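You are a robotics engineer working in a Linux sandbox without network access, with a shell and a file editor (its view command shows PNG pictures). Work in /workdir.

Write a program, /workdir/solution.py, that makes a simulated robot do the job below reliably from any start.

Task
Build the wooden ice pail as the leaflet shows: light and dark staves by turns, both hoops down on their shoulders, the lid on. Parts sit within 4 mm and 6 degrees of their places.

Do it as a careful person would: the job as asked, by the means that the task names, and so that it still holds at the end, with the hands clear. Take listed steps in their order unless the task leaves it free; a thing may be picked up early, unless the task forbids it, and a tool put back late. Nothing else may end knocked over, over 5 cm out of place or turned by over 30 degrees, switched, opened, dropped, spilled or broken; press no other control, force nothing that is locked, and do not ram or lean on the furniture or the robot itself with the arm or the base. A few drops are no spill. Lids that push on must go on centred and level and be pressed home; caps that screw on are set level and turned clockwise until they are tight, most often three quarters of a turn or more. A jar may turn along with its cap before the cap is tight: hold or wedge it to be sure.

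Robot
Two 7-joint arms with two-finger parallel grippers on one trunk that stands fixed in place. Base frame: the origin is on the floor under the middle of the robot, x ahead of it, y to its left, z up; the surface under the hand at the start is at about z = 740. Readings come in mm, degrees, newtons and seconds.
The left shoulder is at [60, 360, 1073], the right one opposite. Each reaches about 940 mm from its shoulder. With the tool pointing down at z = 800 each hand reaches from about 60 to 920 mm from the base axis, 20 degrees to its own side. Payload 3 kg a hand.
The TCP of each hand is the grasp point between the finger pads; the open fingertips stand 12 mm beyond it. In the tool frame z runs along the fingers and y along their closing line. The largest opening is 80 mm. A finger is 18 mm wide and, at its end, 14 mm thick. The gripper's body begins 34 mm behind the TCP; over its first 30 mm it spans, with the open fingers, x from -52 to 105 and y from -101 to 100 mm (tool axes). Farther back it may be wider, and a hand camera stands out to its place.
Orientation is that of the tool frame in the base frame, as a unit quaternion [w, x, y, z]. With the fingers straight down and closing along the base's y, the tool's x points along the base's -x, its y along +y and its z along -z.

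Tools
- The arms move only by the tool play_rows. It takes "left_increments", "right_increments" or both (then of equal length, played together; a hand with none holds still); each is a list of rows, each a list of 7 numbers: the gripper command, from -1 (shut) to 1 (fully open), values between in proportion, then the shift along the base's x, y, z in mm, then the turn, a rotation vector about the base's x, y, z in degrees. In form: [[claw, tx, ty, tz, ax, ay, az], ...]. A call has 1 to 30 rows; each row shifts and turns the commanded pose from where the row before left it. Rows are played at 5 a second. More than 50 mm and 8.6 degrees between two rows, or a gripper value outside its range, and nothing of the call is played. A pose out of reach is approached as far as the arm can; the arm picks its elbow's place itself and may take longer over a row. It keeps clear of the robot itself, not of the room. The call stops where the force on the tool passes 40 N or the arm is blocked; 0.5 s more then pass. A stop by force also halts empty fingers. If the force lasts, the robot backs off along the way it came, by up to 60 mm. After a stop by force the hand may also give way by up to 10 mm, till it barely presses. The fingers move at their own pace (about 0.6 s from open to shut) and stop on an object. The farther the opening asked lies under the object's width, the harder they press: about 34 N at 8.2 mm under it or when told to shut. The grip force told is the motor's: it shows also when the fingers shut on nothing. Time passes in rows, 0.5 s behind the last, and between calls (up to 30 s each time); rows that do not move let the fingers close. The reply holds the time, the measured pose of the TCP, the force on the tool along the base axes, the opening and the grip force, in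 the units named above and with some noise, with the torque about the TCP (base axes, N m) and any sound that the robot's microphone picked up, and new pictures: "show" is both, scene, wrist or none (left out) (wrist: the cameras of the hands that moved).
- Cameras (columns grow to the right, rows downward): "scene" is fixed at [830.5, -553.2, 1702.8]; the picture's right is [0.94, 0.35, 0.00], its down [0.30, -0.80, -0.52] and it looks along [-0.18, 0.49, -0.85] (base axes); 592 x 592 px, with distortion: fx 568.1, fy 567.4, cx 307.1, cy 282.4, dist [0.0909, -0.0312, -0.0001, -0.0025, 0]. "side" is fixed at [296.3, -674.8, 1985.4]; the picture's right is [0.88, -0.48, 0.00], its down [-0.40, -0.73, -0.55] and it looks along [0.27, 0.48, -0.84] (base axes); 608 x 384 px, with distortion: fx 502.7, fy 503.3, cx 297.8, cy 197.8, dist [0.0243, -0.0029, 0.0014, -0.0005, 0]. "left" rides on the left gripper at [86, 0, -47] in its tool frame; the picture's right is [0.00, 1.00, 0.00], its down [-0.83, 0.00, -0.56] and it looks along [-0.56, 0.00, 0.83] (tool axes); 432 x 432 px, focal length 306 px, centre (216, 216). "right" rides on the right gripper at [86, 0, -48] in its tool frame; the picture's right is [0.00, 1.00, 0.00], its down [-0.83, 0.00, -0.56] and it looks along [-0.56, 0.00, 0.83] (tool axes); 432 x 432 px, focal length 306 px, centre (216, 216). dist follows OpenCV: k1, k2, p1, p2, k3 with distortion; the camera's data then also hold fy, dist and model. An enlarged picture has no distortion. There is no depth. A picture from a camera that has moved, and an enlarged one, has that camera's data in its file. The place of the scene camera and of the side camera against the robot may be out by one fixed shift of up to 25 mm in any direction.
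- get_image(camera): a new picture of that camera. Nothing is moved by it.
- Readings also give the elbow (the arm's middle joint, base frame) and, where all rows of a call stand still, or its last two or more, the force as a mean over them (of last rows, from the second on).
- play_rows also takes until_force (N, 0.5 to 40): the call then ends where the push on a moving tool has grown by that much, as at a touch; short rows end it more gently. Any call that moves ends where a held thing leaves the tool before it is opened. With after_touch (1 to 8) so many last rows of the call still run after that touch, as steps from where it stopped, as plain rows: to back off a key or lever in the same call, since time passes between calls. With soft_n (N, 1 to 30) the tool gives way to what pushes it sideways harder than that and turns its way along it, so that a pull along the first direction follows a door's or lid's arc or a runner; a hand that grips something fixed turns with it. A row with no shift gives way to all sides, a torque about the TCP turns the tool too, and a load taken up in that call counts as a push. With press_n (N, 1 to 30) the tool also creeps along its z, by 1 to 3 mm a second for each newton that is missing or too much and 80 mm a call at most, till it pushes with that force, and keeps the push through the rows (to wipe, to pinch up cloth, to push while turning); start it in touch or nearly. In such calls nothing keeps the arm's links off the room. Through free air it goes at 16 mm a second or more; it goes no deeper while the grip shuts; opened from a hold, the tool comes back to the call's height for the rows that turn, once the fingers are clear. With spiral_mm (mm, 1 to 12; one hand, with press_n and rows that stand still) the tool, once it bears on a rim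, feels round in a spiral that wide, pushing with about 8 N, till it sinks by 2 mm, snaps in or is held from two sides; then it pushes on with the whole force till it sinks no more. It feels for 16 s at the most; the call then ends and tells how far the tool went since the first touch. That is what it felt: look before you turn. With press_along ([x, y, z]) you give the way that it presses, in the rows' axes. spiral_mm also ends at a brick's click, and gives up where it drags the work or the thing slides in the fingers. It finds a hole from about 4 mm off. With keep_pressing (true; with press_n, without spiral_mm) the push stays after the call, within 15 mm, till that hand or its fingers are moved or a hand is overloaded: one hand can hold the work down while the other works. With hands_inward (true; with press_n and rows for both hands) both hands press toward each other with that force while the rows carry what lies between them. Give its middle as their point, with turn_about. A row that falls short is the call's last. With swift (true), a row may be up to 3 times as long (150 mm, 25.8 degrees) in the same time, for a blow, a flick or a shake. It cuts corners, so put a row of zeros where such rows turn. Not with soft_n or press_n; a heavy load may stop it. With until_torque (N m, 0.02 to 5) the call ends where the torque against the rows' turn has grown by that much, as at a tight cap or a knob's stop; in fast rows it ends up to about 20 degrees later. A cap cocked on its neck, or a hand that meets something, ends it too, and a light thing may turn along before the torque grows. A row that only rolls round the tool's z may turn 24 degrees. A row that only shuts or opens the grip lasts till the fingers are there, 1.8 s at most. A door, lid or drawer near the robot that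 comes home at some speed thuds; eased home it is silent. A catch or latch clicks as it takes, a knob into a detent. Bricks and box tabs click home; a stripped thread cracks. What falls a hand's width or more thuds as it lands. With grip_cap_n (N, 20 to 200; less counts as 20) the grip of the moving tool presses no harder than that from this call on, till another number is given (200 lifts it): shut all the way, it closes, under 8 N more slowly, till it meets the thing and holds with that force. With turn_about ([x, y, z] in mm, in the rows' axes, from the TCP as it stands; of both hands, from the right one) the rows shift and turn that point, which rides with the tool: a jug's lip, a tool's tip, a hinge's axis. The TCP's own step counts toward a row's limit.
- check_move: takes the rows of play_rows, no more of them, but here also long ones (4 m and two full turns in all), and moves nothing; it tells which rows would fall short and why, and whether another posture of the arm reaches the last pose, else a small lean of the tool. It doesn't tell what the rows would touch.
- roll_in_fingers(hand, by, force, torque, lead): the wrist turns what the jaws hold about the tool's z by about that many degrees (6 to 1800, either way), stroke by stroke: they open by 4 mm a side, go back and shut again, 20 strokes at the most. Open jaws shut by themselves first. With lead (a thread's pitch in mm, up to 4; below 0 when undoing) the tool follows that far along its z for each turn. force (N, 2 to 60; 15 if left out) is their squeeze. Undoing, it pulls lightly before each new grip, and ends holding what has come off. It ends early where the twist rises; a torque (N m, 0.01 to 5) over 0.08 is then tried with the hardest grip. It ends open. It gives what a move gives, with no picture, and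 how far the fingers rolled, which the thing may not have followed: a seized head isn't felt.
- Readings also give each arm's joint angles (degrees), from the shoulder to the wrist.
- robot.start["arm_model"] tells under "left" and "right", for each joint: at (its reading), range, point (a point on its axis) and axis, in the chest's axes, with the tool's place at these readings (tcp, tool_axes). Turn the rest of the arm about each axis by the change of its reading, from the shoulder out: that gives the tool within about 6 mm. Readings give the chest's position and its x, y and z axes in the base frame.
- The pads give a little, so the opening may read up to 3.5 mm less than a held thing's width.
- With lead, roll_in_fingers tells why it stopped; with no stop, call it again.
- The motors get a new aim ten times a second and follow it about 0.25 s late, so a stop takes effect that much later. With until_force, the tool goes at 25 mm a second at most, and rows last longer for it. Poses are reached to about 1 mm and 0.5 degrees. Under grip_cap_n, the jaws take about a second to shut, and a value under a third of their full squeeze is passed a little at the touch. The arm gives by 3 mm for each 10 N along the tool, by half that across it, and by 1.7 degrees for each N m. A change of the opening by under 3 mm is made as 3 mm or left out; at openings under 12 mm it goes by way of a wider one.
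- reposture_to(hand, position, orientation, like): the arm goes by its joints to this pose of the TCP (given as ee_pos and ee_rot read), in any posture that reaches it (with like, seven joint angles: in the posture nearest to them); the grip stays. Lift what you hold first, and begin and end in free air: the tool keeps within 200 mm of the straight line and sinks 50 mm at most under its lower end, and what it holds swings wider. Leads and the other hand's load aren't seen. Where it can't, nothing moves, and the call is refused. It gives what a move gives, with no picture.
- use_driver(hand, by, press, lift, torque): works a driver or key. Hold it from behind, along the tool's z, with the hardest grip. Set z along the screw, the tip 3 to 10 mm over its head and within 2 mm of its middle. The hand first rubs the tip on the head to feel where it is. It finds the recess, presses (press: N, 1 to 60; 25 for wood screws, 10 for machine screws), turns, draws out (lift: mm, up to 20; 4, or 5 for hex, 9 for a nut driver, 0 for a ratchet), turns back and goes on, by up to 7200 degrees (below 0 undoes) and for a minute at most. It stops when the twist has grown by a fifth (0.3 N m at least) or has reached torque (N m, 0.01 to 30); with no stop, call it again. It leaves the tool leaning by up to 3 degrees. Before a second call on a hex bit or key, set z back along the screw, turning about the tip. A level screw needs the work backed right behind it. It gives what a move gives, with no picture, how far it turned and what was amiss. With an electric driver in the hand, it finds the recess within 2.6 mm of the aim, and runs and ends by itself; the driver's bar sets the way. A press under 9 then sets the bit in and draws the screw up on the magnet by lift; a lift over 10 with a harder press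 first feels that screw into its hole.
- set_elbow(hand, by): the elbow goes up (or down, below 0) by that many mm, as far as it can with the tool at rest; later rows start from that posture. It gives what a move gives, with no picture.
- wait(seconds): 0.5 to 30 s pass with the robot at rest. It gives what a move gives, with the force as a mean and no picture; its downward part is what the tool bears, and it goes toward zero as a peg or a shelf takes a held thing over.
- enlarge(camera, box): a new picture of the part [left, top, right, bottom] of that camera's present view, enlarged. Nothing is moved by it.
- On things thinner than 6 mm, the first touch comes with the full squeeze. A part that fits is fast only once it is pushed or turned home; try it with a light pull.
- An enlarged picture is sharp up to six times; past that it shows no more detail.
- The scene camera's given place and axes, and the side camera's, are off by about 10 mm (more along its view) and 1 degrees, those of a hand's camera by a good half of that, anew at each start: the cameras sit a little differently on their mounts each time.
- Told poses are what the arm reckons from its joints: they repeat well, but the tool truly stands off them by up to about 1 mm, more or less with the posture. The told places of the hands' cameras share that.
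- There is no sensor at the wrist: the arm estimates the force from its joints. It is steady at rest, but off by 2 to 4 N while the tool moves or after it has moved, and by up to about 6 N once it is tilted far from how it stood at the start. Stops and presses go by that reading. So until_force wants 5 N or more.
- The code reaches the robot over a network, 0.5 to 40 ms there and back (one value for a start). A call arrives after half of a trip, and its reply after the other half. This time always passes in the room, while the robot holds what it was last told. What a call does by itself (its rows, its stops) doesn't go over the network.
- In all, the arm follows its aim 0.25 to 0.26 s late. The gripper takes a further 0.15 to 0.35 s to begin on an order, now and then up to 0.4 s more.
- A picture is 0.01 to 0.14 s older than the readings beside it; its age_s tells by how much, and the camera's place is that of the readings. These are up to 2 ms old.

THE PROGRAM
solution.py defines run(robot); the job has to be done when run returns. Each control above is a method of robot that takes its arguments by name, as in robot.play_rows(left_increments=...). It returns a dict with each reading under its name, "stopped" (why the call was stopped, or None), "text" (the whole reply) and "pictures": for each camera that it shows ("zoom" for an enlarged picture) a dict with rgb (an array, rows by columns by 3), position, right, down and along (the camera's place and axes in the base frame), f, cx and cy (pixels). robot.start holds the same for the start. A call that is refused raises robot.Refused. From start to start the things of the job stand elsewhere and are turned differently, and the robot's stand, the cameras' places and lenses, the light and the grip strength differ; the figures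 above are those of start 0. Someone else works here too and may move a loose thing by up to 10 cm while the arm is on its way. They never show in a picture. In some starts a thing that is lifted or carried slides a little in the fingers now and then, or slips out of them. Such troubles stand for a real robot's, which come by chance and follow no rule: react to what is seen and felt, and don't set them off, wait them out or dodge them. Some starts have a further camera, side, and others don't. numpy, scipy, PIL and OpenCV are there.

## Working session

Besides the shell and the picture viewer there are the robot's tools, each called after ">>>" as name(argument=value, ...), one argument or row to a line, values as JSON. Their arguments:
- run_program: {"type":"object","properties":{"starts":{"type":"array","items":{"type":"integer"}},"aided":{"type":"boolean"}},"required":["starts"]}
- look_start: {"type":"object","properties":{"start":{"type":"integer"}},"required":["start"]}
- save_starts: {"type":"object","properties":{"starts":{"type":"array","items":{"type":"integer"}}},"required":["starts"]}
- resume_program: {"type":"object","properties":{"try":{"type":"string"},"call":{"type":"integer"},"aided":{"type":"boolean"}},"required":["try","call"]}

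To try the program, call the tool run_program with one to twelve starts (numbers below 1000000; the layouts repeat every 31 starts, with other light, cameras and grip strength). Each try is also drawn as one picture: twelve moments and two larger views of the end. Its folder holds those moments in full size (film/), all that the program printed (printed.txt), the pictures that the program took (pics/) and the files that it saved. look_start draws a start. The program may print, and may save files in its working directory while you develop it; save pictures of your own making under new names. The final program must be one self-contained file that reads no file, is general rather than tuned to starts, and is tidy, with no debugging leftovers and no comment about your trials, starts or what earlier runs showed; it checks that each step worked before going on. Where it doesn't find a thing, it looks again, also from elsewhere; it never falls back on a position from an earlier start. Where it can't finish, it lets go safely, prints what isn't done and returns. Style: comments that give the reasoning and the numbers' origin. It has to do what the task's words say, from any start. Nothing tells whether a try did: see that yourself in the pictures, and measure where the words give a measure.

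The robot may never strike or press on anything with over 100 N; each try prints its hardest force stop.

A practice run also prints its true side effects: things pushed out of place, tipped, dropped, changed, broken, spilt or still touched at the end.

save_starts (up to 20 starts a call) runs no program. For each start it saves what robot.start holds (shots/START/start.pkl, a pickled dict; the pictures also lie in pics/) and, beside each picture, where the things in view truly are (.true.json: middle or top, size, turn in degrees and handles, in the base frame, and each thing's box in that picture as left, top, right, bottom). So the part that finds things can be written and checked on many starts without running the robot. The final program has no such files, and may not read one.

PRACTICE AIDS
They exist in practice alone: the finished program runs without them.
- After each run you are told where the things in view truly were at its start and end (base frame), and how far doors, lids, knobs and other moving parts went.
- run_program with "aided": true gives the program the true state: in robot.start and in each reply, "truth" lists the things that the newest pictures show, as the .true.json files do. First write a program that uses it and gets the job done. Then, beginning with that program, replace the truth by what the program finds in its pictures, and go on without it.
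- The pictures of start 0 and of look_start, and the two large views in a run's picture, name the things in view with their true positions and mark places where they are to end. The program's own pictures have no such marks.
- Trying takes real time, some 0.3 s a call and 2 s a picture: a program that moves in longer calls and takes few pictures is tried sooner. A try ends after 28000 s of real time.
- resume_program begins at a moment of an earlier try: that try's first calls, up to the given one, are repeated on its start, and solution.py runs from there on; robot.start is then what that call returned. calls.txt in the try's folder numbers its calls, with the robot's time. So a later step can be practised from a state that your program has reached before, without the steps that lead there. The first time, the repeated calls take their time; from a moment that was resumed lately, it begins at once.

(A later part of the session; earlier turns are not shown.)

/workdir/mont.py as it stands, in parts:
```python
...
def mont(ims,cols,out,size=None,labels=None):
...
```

View /workdir/runs/056_start142/film.png

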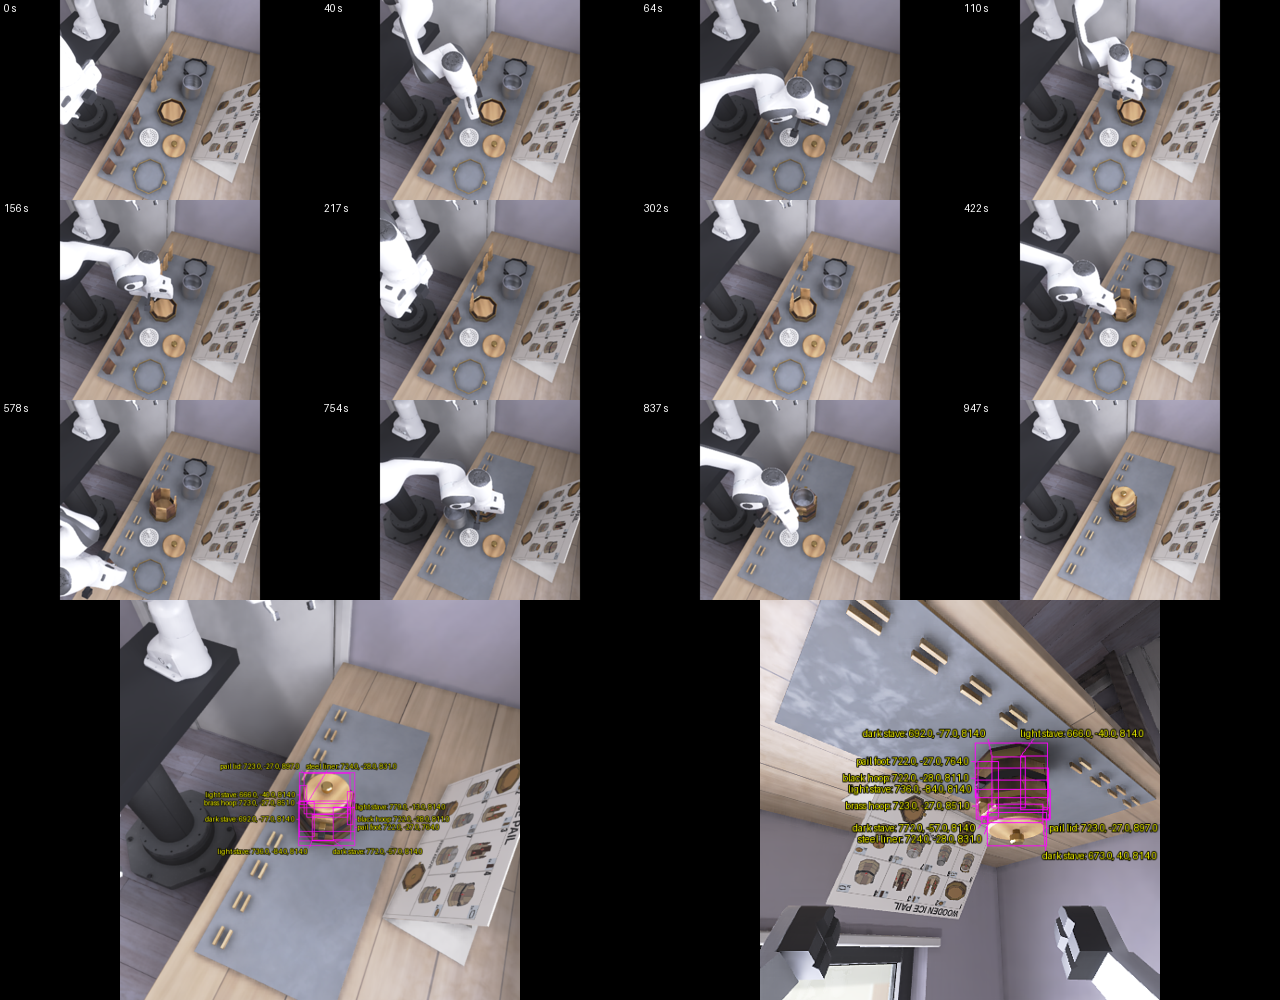

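```bash
cd /workdir; ls runs/056_start142/pics | grep png | sort -n | tail -60 | tr '\n' ' '; echo; cat mont.py; grep -n -i "stop" runs/056_start137/calls.txt | head -30; head -5 runs/056_start137/calls.txt
```

```text
346_zoom.png 359_zoom.png 360_zoom.png 365_zoom.png 370_zoom.png 377_right.png 378_zoom.png 382_right.png 395_zoom.png 396_zoom.png 401_zoom.png 405_zoom.png 413_right.png 414_zoom.png 418_right.png 431_zoom.png 432_zoom.png 438_zoom.png 442_zoom.png 450_zoom.png 451_zoom.png 464_zoom.png 468_zoom.png 477_zoom.png 478_zoom.png 482_zoom.png 495_zoom.png 496_zoom.png 501_zoom.png 505_zoom.png 513_zoom.png 514_zoom.png 518_zoom.png 519_zoom.png 532_zoom.png 533_zoom.png 538_zoom.png 542_zoom.png 550_right.png 551_zoom.png 555_right.png 556_zoom.png 568_zoom.png 569_zoom.png 575_zoom.png 579_zoom.png 586_right.png 587_zoom.png 591_right.png 592_zoom.png 605_zoom.png 606_zoom.png 611_zoom.png 615_zoom.png 622_right.png 623_zoom.png 627_right.png 628_zoom.png 640_zoom.png 641_zoom.png 
import sys,pickle,numpy as np,cv2
from PIL import Image
def mont(ims,cols,out,size=None,labels=None):
    if size: ims=[cv2.resize(i,size,interpolation=cv2.INTER_AREA if size[0]<i.shape[1] else cv2.INTER_CUBIC) for i in ims]
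    h=max(i.shape[0] for i in ims);w=max(i.shape[1] for i in ims)
    rows=(len(ims)+cols-1)//cols
    M=np.zeros((rows*h,cols*w,3),np.uint8)
    for k,i in enumerate(ims):
        i=np.ascontiguousarray(i[...,:3]).copy()
        if labels: cv2.putText(i,str(labels[k]),(4,18),0,0.6,(255,0,0),2)
        M[k//cols*h:k//cols*h+i.shape[0],k%cols*w:k%cols*w+i.shape[1]]=i
    Image.fromarray(M).save(out)
if __name__=='__main__':
    cam=sys.argv[1]; ss=[int(a) for a in sys.argv[3:]]
    mont([pickle.load(open(f'shots/{s}/start.pkl','rb'))['pictures'][cam]['rgb'] for s in ss],3,sys.argv[2],labels=ss)
1 0.1 s get_image
2 0.1 s get_image
3 2.7 s reposture_to
4 4.5 s play_rows
5 5.5 s wait
```

```bash
cd /workdir; tail -3 runs/056_start142/calls.txt; sed -n '600,660p' runs/056_start142/calls.txt | tr '\n' ';'; echo; python3 - <<'E'
import numpy as np
from PIL import Image
from mont import mont
d='runs/056_start142/'
fs=['pics/605_zoom.png','pics/615_zoom.png','pics/640_zoom.png','pics/641_zoom.png','film/08_578s.png','film/09_754s.png','film/10_837s.png','film/11_947s.png']
ims=[np.array(Image.open(d+f).convert('RGB')) for f in fs]
print([i.shape for i in ims])
out=[]
for f,i in zip(fs,ims):
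    if 'film' in f:
        h,w=i.shape[:2]
        i=i[int(h*.38):int(h*.68),int(w*.37):int(w*.67)]
    out.append(i)
mont(out,4,'/workdir/v/end142.png',size=(400,400),labels=[f.split('/')[1] for f in fs])
E
```

```text
586 943.7 s wait
587 943.8 s enlarge
588 946.7 s enlarge

[(432, 432, 3), (432, 432, 3), (432, 432, 3), (432, 432, 3), (400, 640, 3), (400, 640, 3), (400, 640, 3), (400, 640, 3)]
```

View /workdir/v/end142.png

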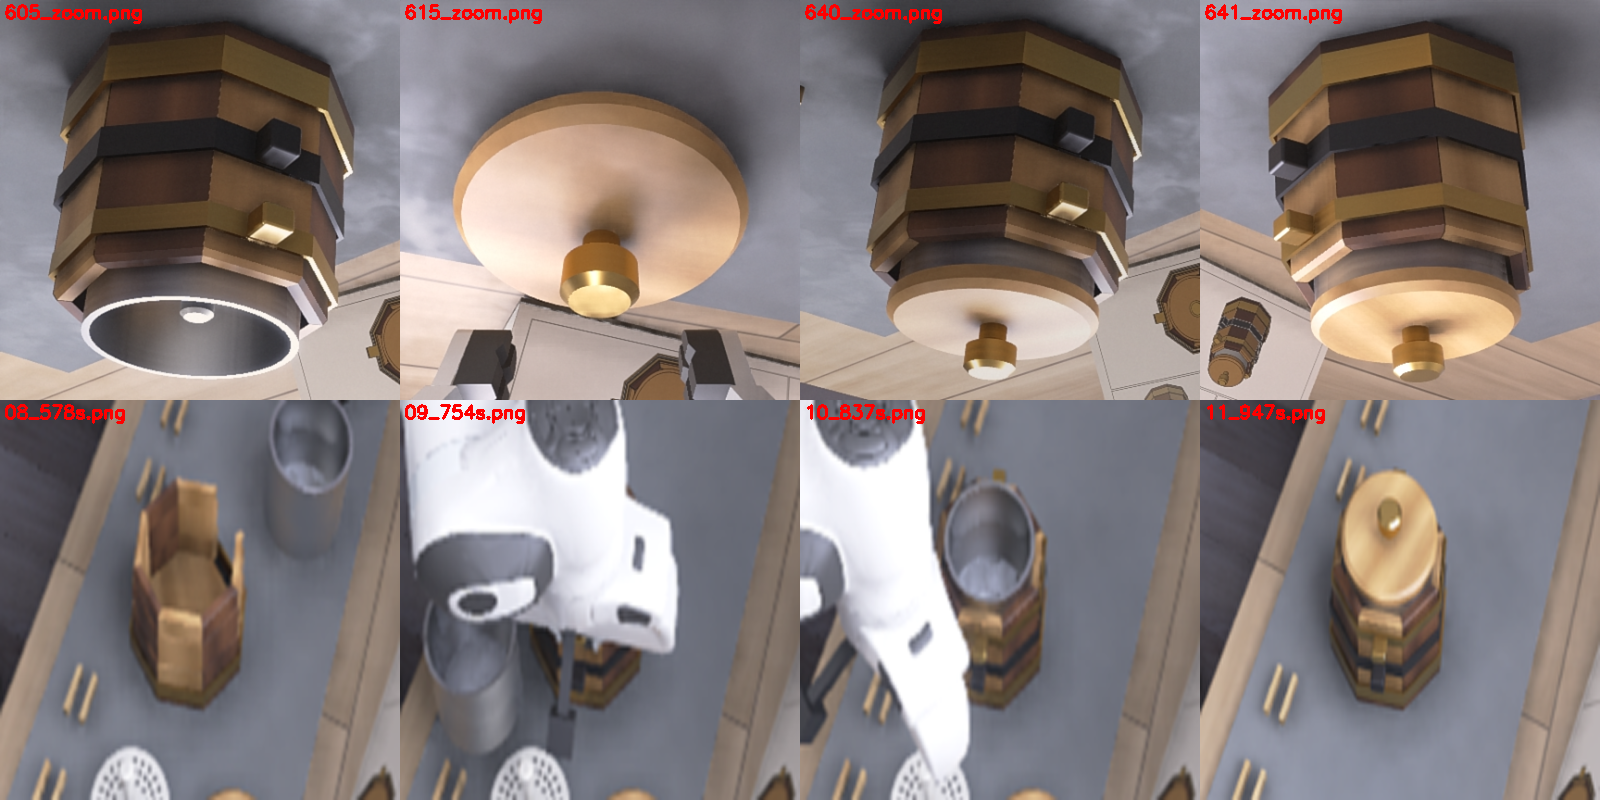

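```bash
cd /workdir; grep -n -E "enlarge|get_image" runs/056_start142/calls.txt | awk '$2>570 && $2<760' | tr '\n' ';'; echo; python3 - <<'E'
import numpy as np
from PIL import Image
from mont import mont
d='runs/056_start142/pics/'
fs=['418_right','431_zoom','432_zoom','438_zoom','442_zoom','450_zoom','451_zoom','464_zoom','468_zoom','477_zoom','478_zoom','495_zoom']
ims=[np.array(Image.open(d+f+'.png').convert('RGB')) for f in fs]
mont(ims,4,'/workdir/v/mid142.png',size=(400,400),labels=fs)
E
```

```text
358:358 570.9 s enlarge;362:362 576.0 s enlarge;369:369 589.2 s get_image;370:370 589.8 s enlarge;374:374 597.4 s get_image;386:386 615.8 s enlarge;387:387 616.5 s enlarge;393:393 628.7 s enlarge;397:397 633.8 s enlarge;404:404 645.7 s enlarge;405:405 645.8 s enlarge;418:418 669.0 s enlarge;422:422 676.4 s enlarge;430:430 691.6 s enlarge;431:431 692.4 s enlarge;435:435 698.3 s enlarge;447:447 716.6 s enlarge;448:448 717.5 s enlarge;453:453 725.6 s enlarge;457:457 733.0 s enlarge;465:465 747.3 s enlarge;466:466 748.4 s enlarge;470:470 753.4 s enlarge;471:471 754.4 s enlarge;
```

View /workdir/v/mid142.png

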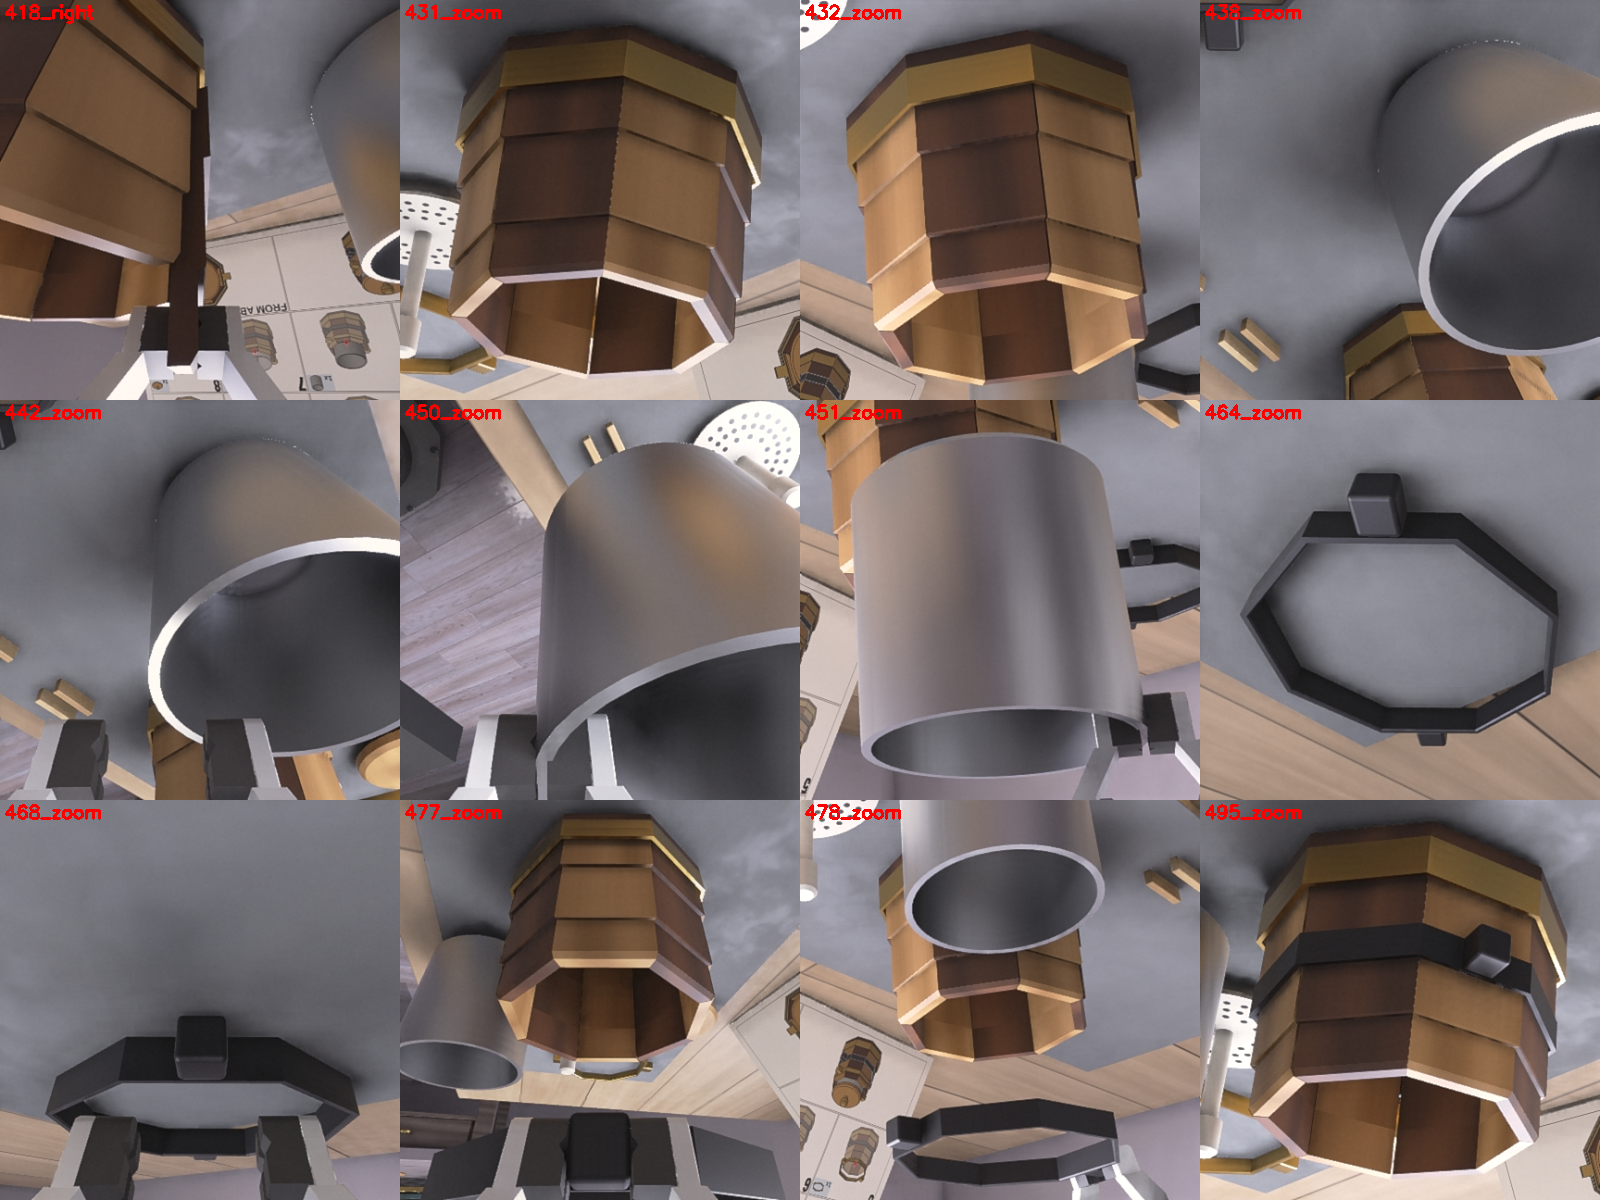

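```bash
cd /workdir; python3 - <<'E'
import os
L=[l.split() for l in open('runs/056_start137/calls.txt')]
print(len(L))
print(' '.join(f"{l[0]}:{l[1]}:{l[3][:4]}" for l in L[:330]))
print(sorted([f for f in os.listdir('runs/056_start137/pics') if f.endswith('png')],key=lambda s:int(s.split('_')[0]))[:90])
E
```

```text
579
1:0.1:get_ 2:0.1:get_ 3:2.7:repo 4:4.5:play 5:5.5:wait 6:5.5:get_ 7:7.7:play 8:8.7:wait 9:8.7:get_ 10:12.1:repo 11:15.2:play 12:16.2:wait 13:16.3:get_ 14:18.4:play 15:19.4:wait 16:19.5:get_ 17:25.0:repo 18:28.9:play 19:30.0:wait 20:30.0:enla 21:33.4:play 22:34.4:wait 23:34.4:enla 24:36.4:play 25:37.4:wait 26:37.4:enla 27:40.8:play 28:41.8:wait 29:41.8:enla 30:42.5:play 31:46.6:repo 32:51.2:play 33:52.2:wait 34:52.3:enla 35:55.6:play 36:56.7:wait 37:56.7:enla 38:58.7:play 39:59.7:wait 40:59.7:enla 41:63.1:play 42:64.1:wait 43:64.1:enla 44:79.8:play 45:84.0:repo 46:84.0:chec 47:87.5:play 48:88.8:play 49:89.8:wait 50:89.9:enla 51:91.5:play 52:94.0:play 53:95.0:wait 54:95.0:enla 55:97.0:play 56:98.5:play 57:99.3:play 58:100.6:play 59:103.0:repo 60:104.3:play 61:107.5:play 62:108.5:wait 63:108.5:get_ 64:110.7:play 65:111.7:wait 66:111.7:get_ 67:115.1:repo 68:118.2:play 69:119.3:wait 70:119.3:get_ 71:121.4:play 72:122.5:wait 73:122.5:get_ 74:123.5:wait 75:123.6:get_ 76:126.9:repo 77:127.9:wait 78:127.9:get_ 79:158.0:chec 80:160.7:chec 81:164.6:play 82:165.9:play 83:167.0:wait 84:167.0:enla 85:168.6:play 86:171.1:play 87:172.1:wait 88:172.2:enla 89:174.3:play 90:175.5:play 91:177.2:play 92:179.6:play 93:180.9:play 94:181.9:wait 95:182.0:enla 96:182.0:enla 97:184.7:play 98:186.9:play 99:190.5:play 100:191.6:play 101:193.3:play 102:194.7:play 103:198.5:repo 104:200.0:play 105:201.2:chec 106:204.6:play 107:205.7:play 108:206.7:wait 109:206.8:enla 110:208.3:play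 111:210.9:play 112:211.9:wait 113:211.9:enla 114:214.1:play 115:215.2:play 116:217.0:play 117:219.3:play 118:221.5:play 119:222.5:wait 120:222.5:get_ 121:222.8:enla 122:224.2:play 123:229.0:play 124:230.0:wait 125:230.0:get_ 126:230.9:play 127:232.3:play 128:234.2:play 129:235.4:play 130:237.8:play 131:238.9:play 132:240.4:play 133:241.8:play 134:244.8:repo 135:246.4:play 136:247.4:wait 137:247.4:enla 138:247.7:enla 139:249.7:chec 140:253.0:play 141:254.3:play 142:255.4:wait 143:255.4:enla 144:257.0:play 145:259.6:play 146:260.6:wait 147:260.6:enla 148:263.3:play 149:264.4:play 150:265.3:play 151:266.1:play 152:269.8:play 153:272.5:play 154:273.6:wait 155:273.6:get_ 156:275.0:play 157:276.4:play 158:277.1:play 159:278.6:play 160:280.3:play 161:281.6:play 162:284.2:repo 163:285.7:play 164:286.8:wait 165:286.8:enla 166:287.1:enla 167:288.1:chec 168:291.4:play 169:292.7:play 170:293.8:wait 171:293.8:enla 172:295.4:play 173:297.9:play 174:298.9:wait 175:298.9:enla 176:301.4:play 177:302.5:play 178:304.2:play 179:306.8:play 180:310.1:play 181:311.2:wait 182:311.2:get_ 183:311.5:enla 184:313.1:play 185:317.9:play 186:318.9:wait 187:318.9:get_ 188:319.9:play 189:321.3:play 190:323.2:play 191:324.3:play 192:326.6:play 193:327.7:play 194:329.5:play 195:330.8:play 196:333.7:repo 197:335.2:play 198:336.3:wait 199:336.3:enla 200:336.6:enla 201:337.7:chec 202:340.4:play 203:341.8:play 204:342.8:wait 205:342.8:enla 206:344.4:play 207:347.0:play 208:348.0:wait 209:348.0:enla 210:350.4:play 211:351.6:play 212:353.3:play 213:355.9:play 214:359.8:play 215:360.8:wait 216:360.9:get_ 217:361.2:enla 218:363.0:play 219:367.7:play 220:368.7:wait 221:368.8:get_ 222:369.9:play 223:371.2:play 224:373.1:play 225:374.3:play 226:376.7:play 227:377.8:play 228:379.6:play 229:380.9:play 230:384.4:repo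 231:385.9:play 232:386.9:wait 233:386.9:enla 234:387.4:enla 235:388.9:chec 236:393.8:play 237:395.2:play 238:396.2:wait 239:396.2:enla 240:397.8:play 241:400.3:play 242:401.3:wait 243:401.4:enla 244:403.6:play 245:404.9:play 246:406.6:play 247:409.2:play 248:415.1:play 249:416.2:wait 250:416.2:get_ 251:416.6:enla 252:418.3:play 253:423.0:play 254:424.1:wait 255:424.1:get_ 256:425.1:play 257:426.7:play 258:428.6:play 259:429.8:play 260:432.2:play 261:433.6:play 262:435.1:play 263:436.5:play 264:440.4:repo 265:442.1:play 266:443.2:wait 267:443.2:enla 268:443.6:enla 269:445.0:chec 270:448.4:play 271:449.7:play 272:450.7:wait 273:450.8:enla 274:452.3:play 275:454.9:play 276:455.9:wait 277:455.9:enla 278:458.3:play 279:459.5:play 280:461.2:play 281:463.7:play 282:465.9:play 283:466.9:wait 284:466.9:get_ 285:467.3:enla 286:469.0:play 287:473.8:play 288:474.8:wait 289:474.8:get_ 290:475.9:play 291:477.6:play 292:479.6:play 293:480.7:play 294:482.9:play 295:484.4:play 296:485.9:play 297:487.3:play 298:489.9:repo 299:491.5:play 300:492.5:wait 301:492.5:enla 302:493.0:enla 303:494.7:chec 304:498.0:play 305:499.3:play 306:500.4:wait 307:500.4:enla 308:502.0:play 309:504.5:play 310:505.5:wait 311:505.6:enla 312:507.9:play 313:509.1:play 314:510.8:play 315:513.3:play 316:516.1:play 317:517.1:wait 318:517.1:get_ 319:517.6:enla 320:519.2:play 321:524.0:play 322:525.0:wait 323:525.0:get_ 324:526.2:play 325:527.5:play 326:529.5:play 327:530.6:play 328:533.0:play 329:534.1:play 330:535.6:play
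['000_scene.png', '000_left.png', '000_right.png', '000_side.png', '001_left.png', '002_right.png', '007_left.png', '010_left.png', '015_right.png', '019_right.png', '024_zoom.png', '028_zoom.png', '031_zoom.png', '035_zoom.png', '042_zoom.png', '045_zoom.png', '049_zoom.png', '053_zoom.png', '062_zoom.png', '067_zoom.png', '078_left.png', '081_left.png', '086_right.png', '090_right.png', '092_left.png', '096_right.png', '104_zoom.png', '108_zoom.png', '116_zoom.png', '117_zoom.png', '132_zoom.png', '137_zoom.png', '145_left.png', '146_zoom.png', '150_left.png', '164_zoom.png', '165_zoom.png', '170_zoom.png', '175_zoom.png', '183_right.png', '194_zoom.png', '195_zoom.png', '201_zoom.png', '205_zoom.png', '213_left.png', '214_zoom.png', '218_left.png', '231_zoom.png', '232_zoom.png', '238_zoom.png', '242_zoom.png', '250_left.png', '251_zoom.png', '255_left.png', '268_zoom.png', '269_zoom.png', '274_zoom.png', '279_zoom.png', '286_left.png', '287_zoom.png', '292_left.png', '304_zoom.png', '305_zoom.png', '311_zoom.png', '315_zoom.png', '322_right.png', '323_zoom.png', '328_right.png', '340_zoom.png', '341_zoom.png', '347_zoom.png', '351_zoom.png', '358_right.png', '359_zoom.png', '363_right.png', '376_zoom.png', '377_zoom.png', '382_zoom.png', '387_zoom.png', '394_right.png', '395_zoom.png', '399_right.png', '412_zoom.png', '413_zoom.png', '418_zoom.png', '422_zoom.png', '430_right.png', '431_zoom.png', '435_right.png', '448_zoom.png']
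```

```bash
cd /workdir; cmp solution.py runs/056_start137/solution.py && echo same_as_run; python3 -m py_compile solution.py && echo compiles; grep -n -E "open\(|pickle|truth|imwrite|\.save\(|np\.load|os\.|start [0-9]|trial|earlier run" solution.py; grep -n "print(" solution.py; grep -n -B22 -A8 "met something on its way down" solution.py; sed -n 1,45p solution.py
```

```text
same_as_run
compiles
1964:                    print(f'While putting a part down: {setback}.')
2212:                print(f'Setback: {trouble}.')
2223:        print('The pail is built.')
2227:    print(f'Not finished: {trouble}.  Not on the pail: {", ".join(left)}.')
2231:        print(f'The hands could not be drawn back: {error}.')
1856-
1857-    def take(self, plan):
1858-        """Brings open fingers down round the part and shuts them.  False if the part turns
1859-        out to stand a little elsewhere, and the plan has to be made anew."""
1860-        part, arm, grip = plan.part, plan.arm, plan.grip
1861-        planned, views = part.pose(), []
1862-        above = self.clear(arm, backed(planned @ grip.T, LOOK_HEIGHT, grip.axial))
1863-        # Someone may have moved it, so it is measured again: from 45 mm aside, where a
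1864-        # stave shows its face, and from just above.
1865-        self.travel(arm, min((above @ pose((0, y, 0)) for y in (45, -45)),
1866-                             key=lambda T: (self.walled_in(T), arm.stretch(T))))
1867-        arm.jaws(grip.coming)
1868-        flat = has_fallen(planned) and part.kind == 'stave'
1869-        for rise in (30.0, 5.0 if flat else 0.0):
1870-            if not self.look_at(arm, part, views):
1871-                part.lost = True
1872-                raise Setback(f'the {part.name} is not where it was')
1873-            if max(misfit(part.kind, planned, part.pose())) > 6:
1874-                return False
1875-            if len(views) == 1:
1876-                arm.move(part.pose() @ inv(planned) @ above)
1877-            if not arm.feel(backed(part.pose() @ pose(-2 * grip.lead) @ grip.T, rise, grip.axial), 10, 5.0):
1878:                raise Setback(f'the hand met something on its way down to the {part.name}')
1879-        if grip.lead.any():         # this pushes the part on by a millimetre
1880-            arm.feel(part.pose() @ pose(grip.lead) @ grip.T, 7, 1.2)
1881-            part.put(arm.at @ inv(grip.T), LOOSE)
1882-        if flat:        # its edges may lie right on the board, so the fingertips feel for that
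1883-            arm.put_down(backed(part.pose() @ grip.T, -4), 9)
1884-        arm.jaws(0)
1885-        part.tried.append(arm.aim)
1886-        self.have(arm, part, grip, arm.aim)
"""Builds the wooden ice pail in the leaflet's order.

  1 foot   2 four light staves   3 four dark staves   4 black hoop
  5 brass hoop   6 steel liner   7 drain plate   8 lid

The fits are a few tenths of a millimetre wide, finer than the told camera
places and the arms' own reckoning.  So every part is an edge model that is
fitted to the hand cameras' pictures, and a held part is lined up against the
pail in pictures that show both at once: what is wrong with a camera's place
is then wrong for both alike and drops out.

Lengths are in mm, angles in degrees, poses are 4 x 4 matrices.
"""
import heapq
import itertools
from collections import defaultdict, namedtuple

import cv2
import numpy as np
from numpy.linalg import inv, norm
from scipy.linalg import block_diag
from scipy.spatial import ConvexHull, KDTree
from scipy.spatial.transform import Rotation


class Setback(Exception):
    """A try at a step did not work out; the text says why."""


# ---------------------------------------------------------------- geometry

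UP = np.array([0.0, 0.0, 1.0])


def pose(p=(0, 0, 0), R=None):
    T = np.eye(4)
    T[:3, 3] = p
    if R is not None:
        T[:3, :3] = R
    return T


def rot(axis, degrees):
    return Rotation.from_euler(axis, degrees, degrees=True).as_matrix()
```

View /workdir/runs/056_start137/film.png

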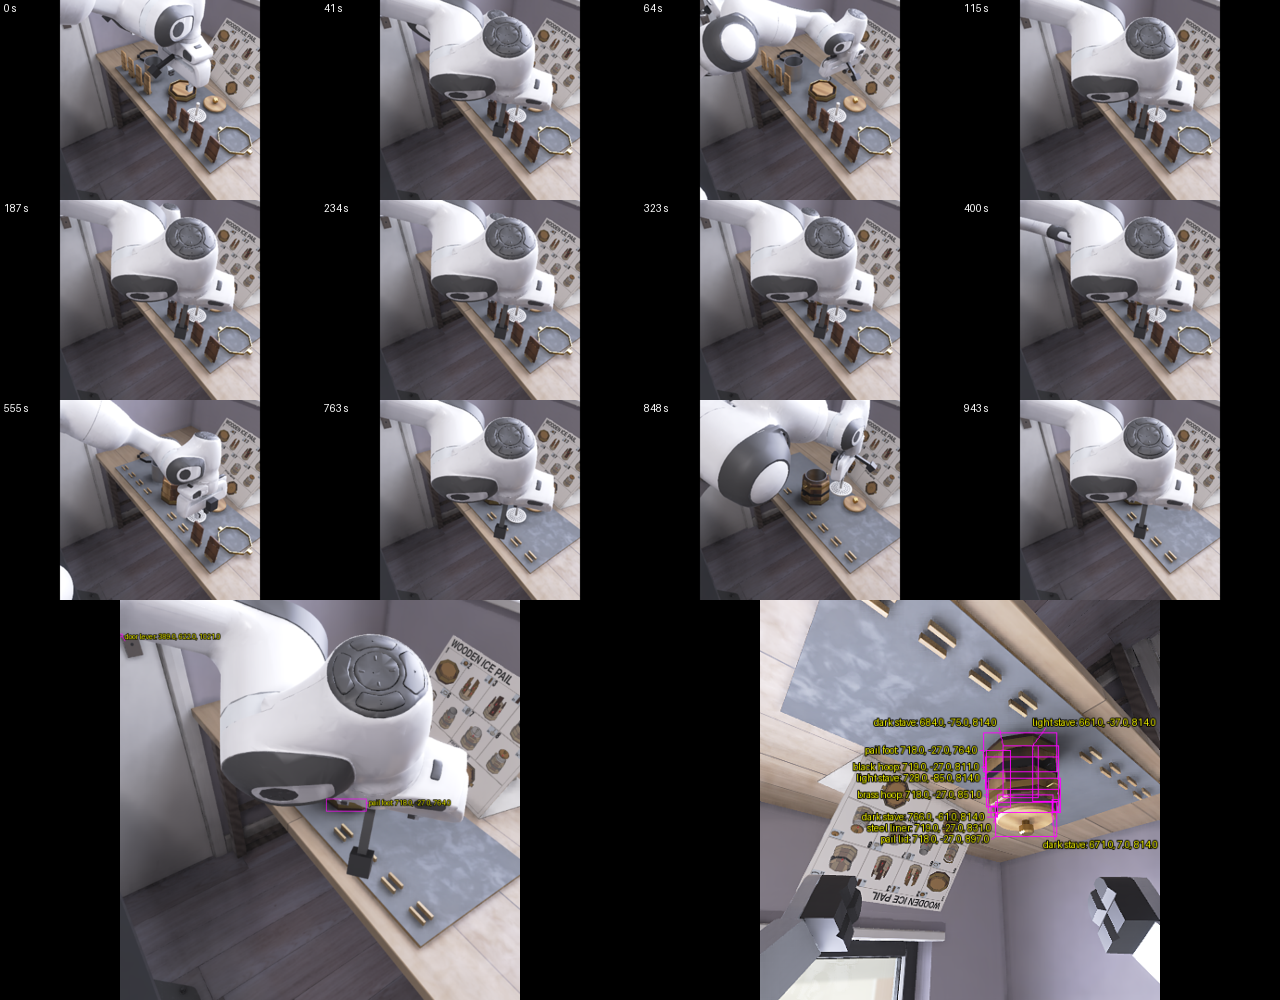

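```bash
cd /workdir; python3 - <<'E'
import numpy as np
from PIL import Image
from mont import mont
d='runs/056_start137/pics/'
fs=['164_zoom','165_zoom','170_zoom','175_zoom','183_right','194_zoom','201_zoom','205_zoom']
ims=[np.array(Image.open(d+f+'.png').convert('RGB')) for f in fs]
mont(ims,4,'/workdir/v/touch137.png',size=(400,400),labels=fs)
E
```

```text
(no output)
```

View /workdir/v/touch137.png

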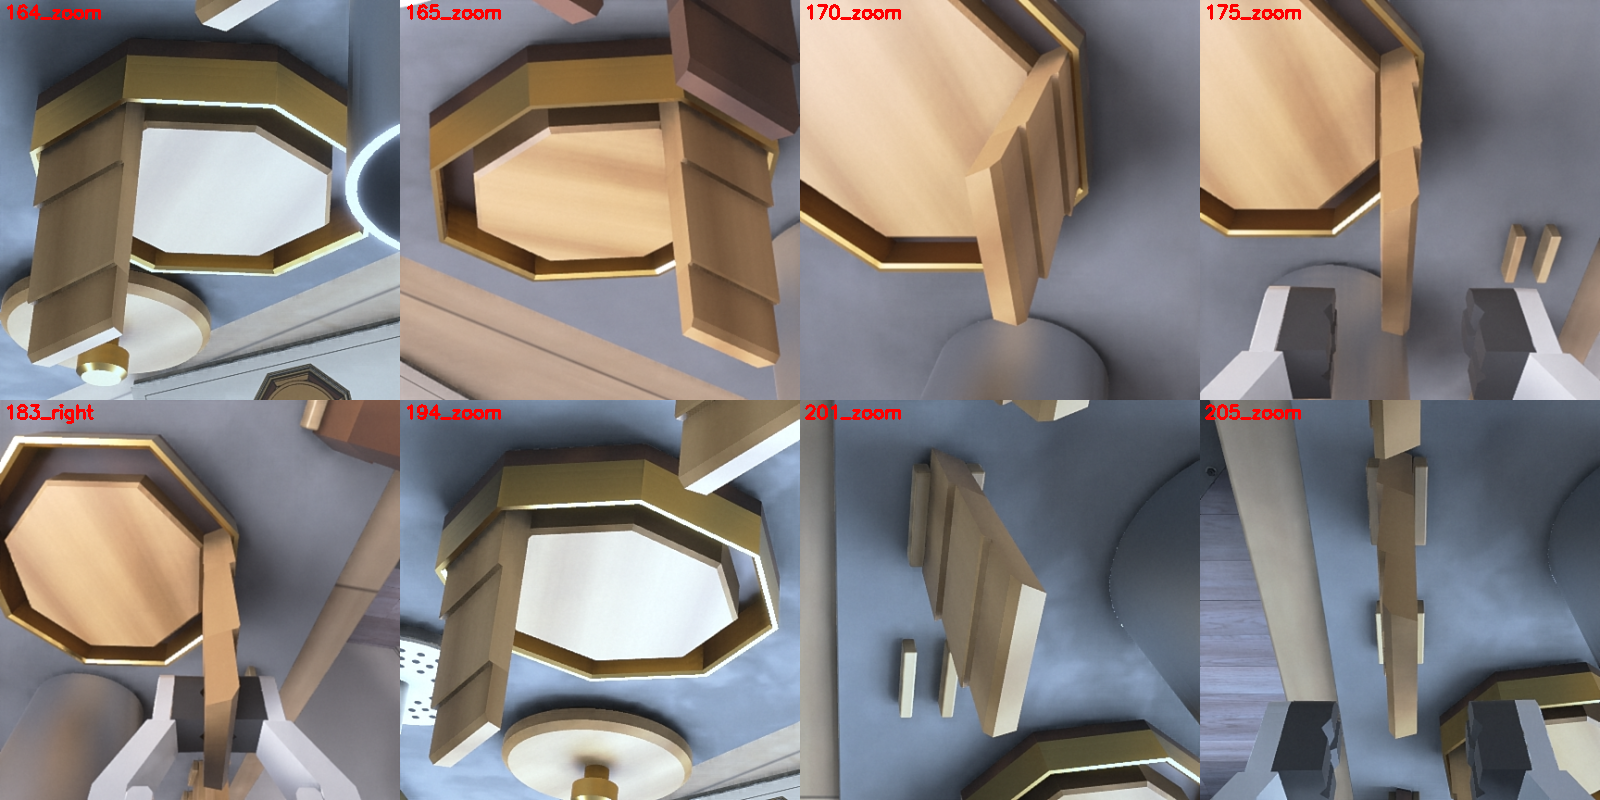

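```bash
cd /workdir; python3 - <<'E'
import numpy as np
from PIL import Image
from mont import mont
d='runs/056_start137/pics/'
fs=['007_left','062_zoom','067_zoom','078_left','081_left','104_zoom','108_zoom','116_zoom']
ims=[np.array(Image.open(d+f+'.png').convert('RGB')) for f in fs]
mont(ims,4,'/workdir/v/touch137b.png',size=(400,400),labels=fs)
E
```

```text
(no output)
```

View /workdir/v/touch137b.png

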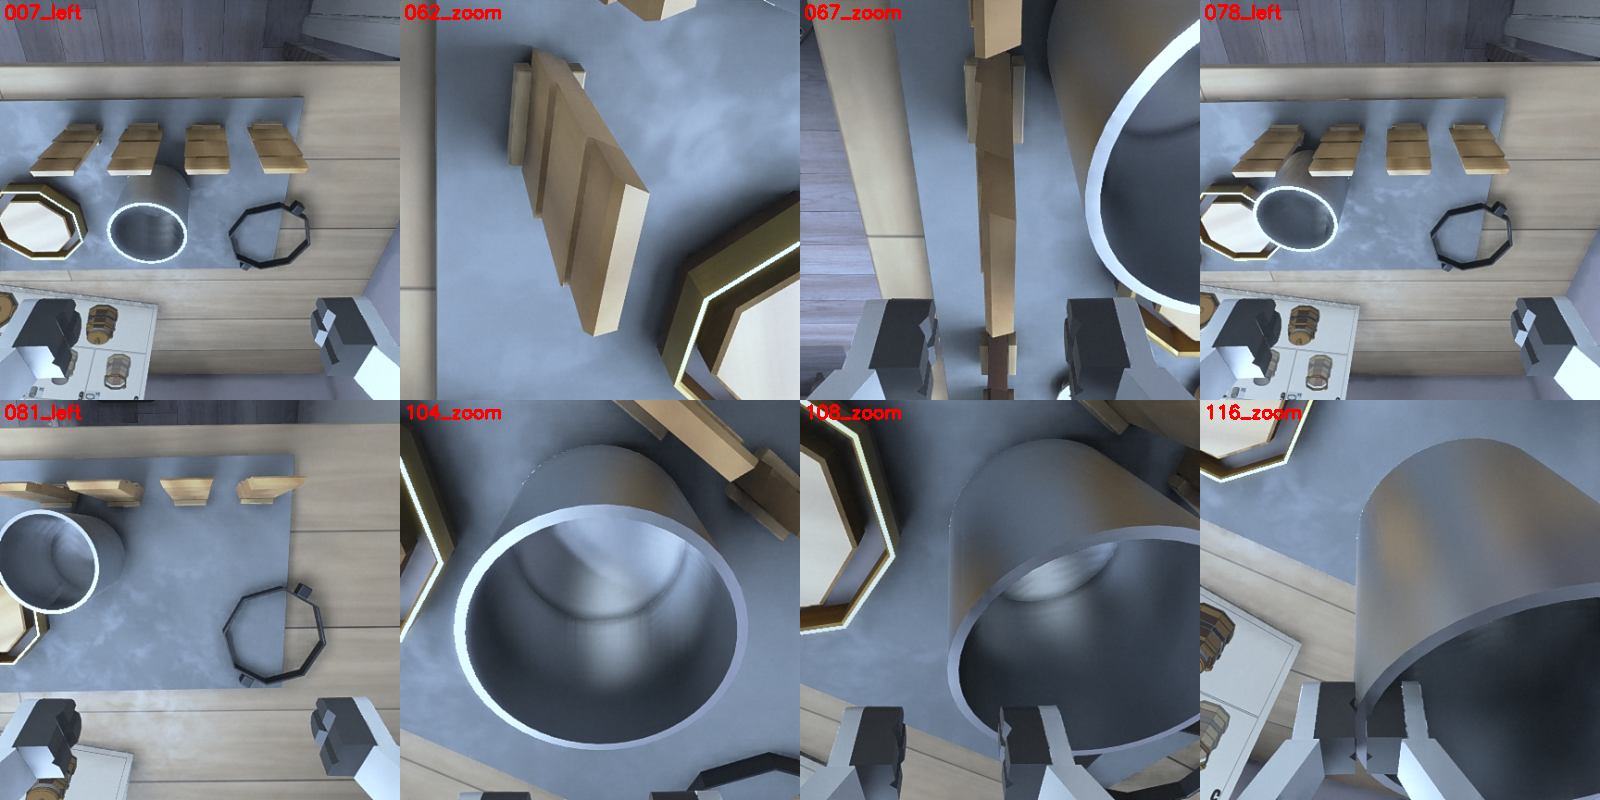

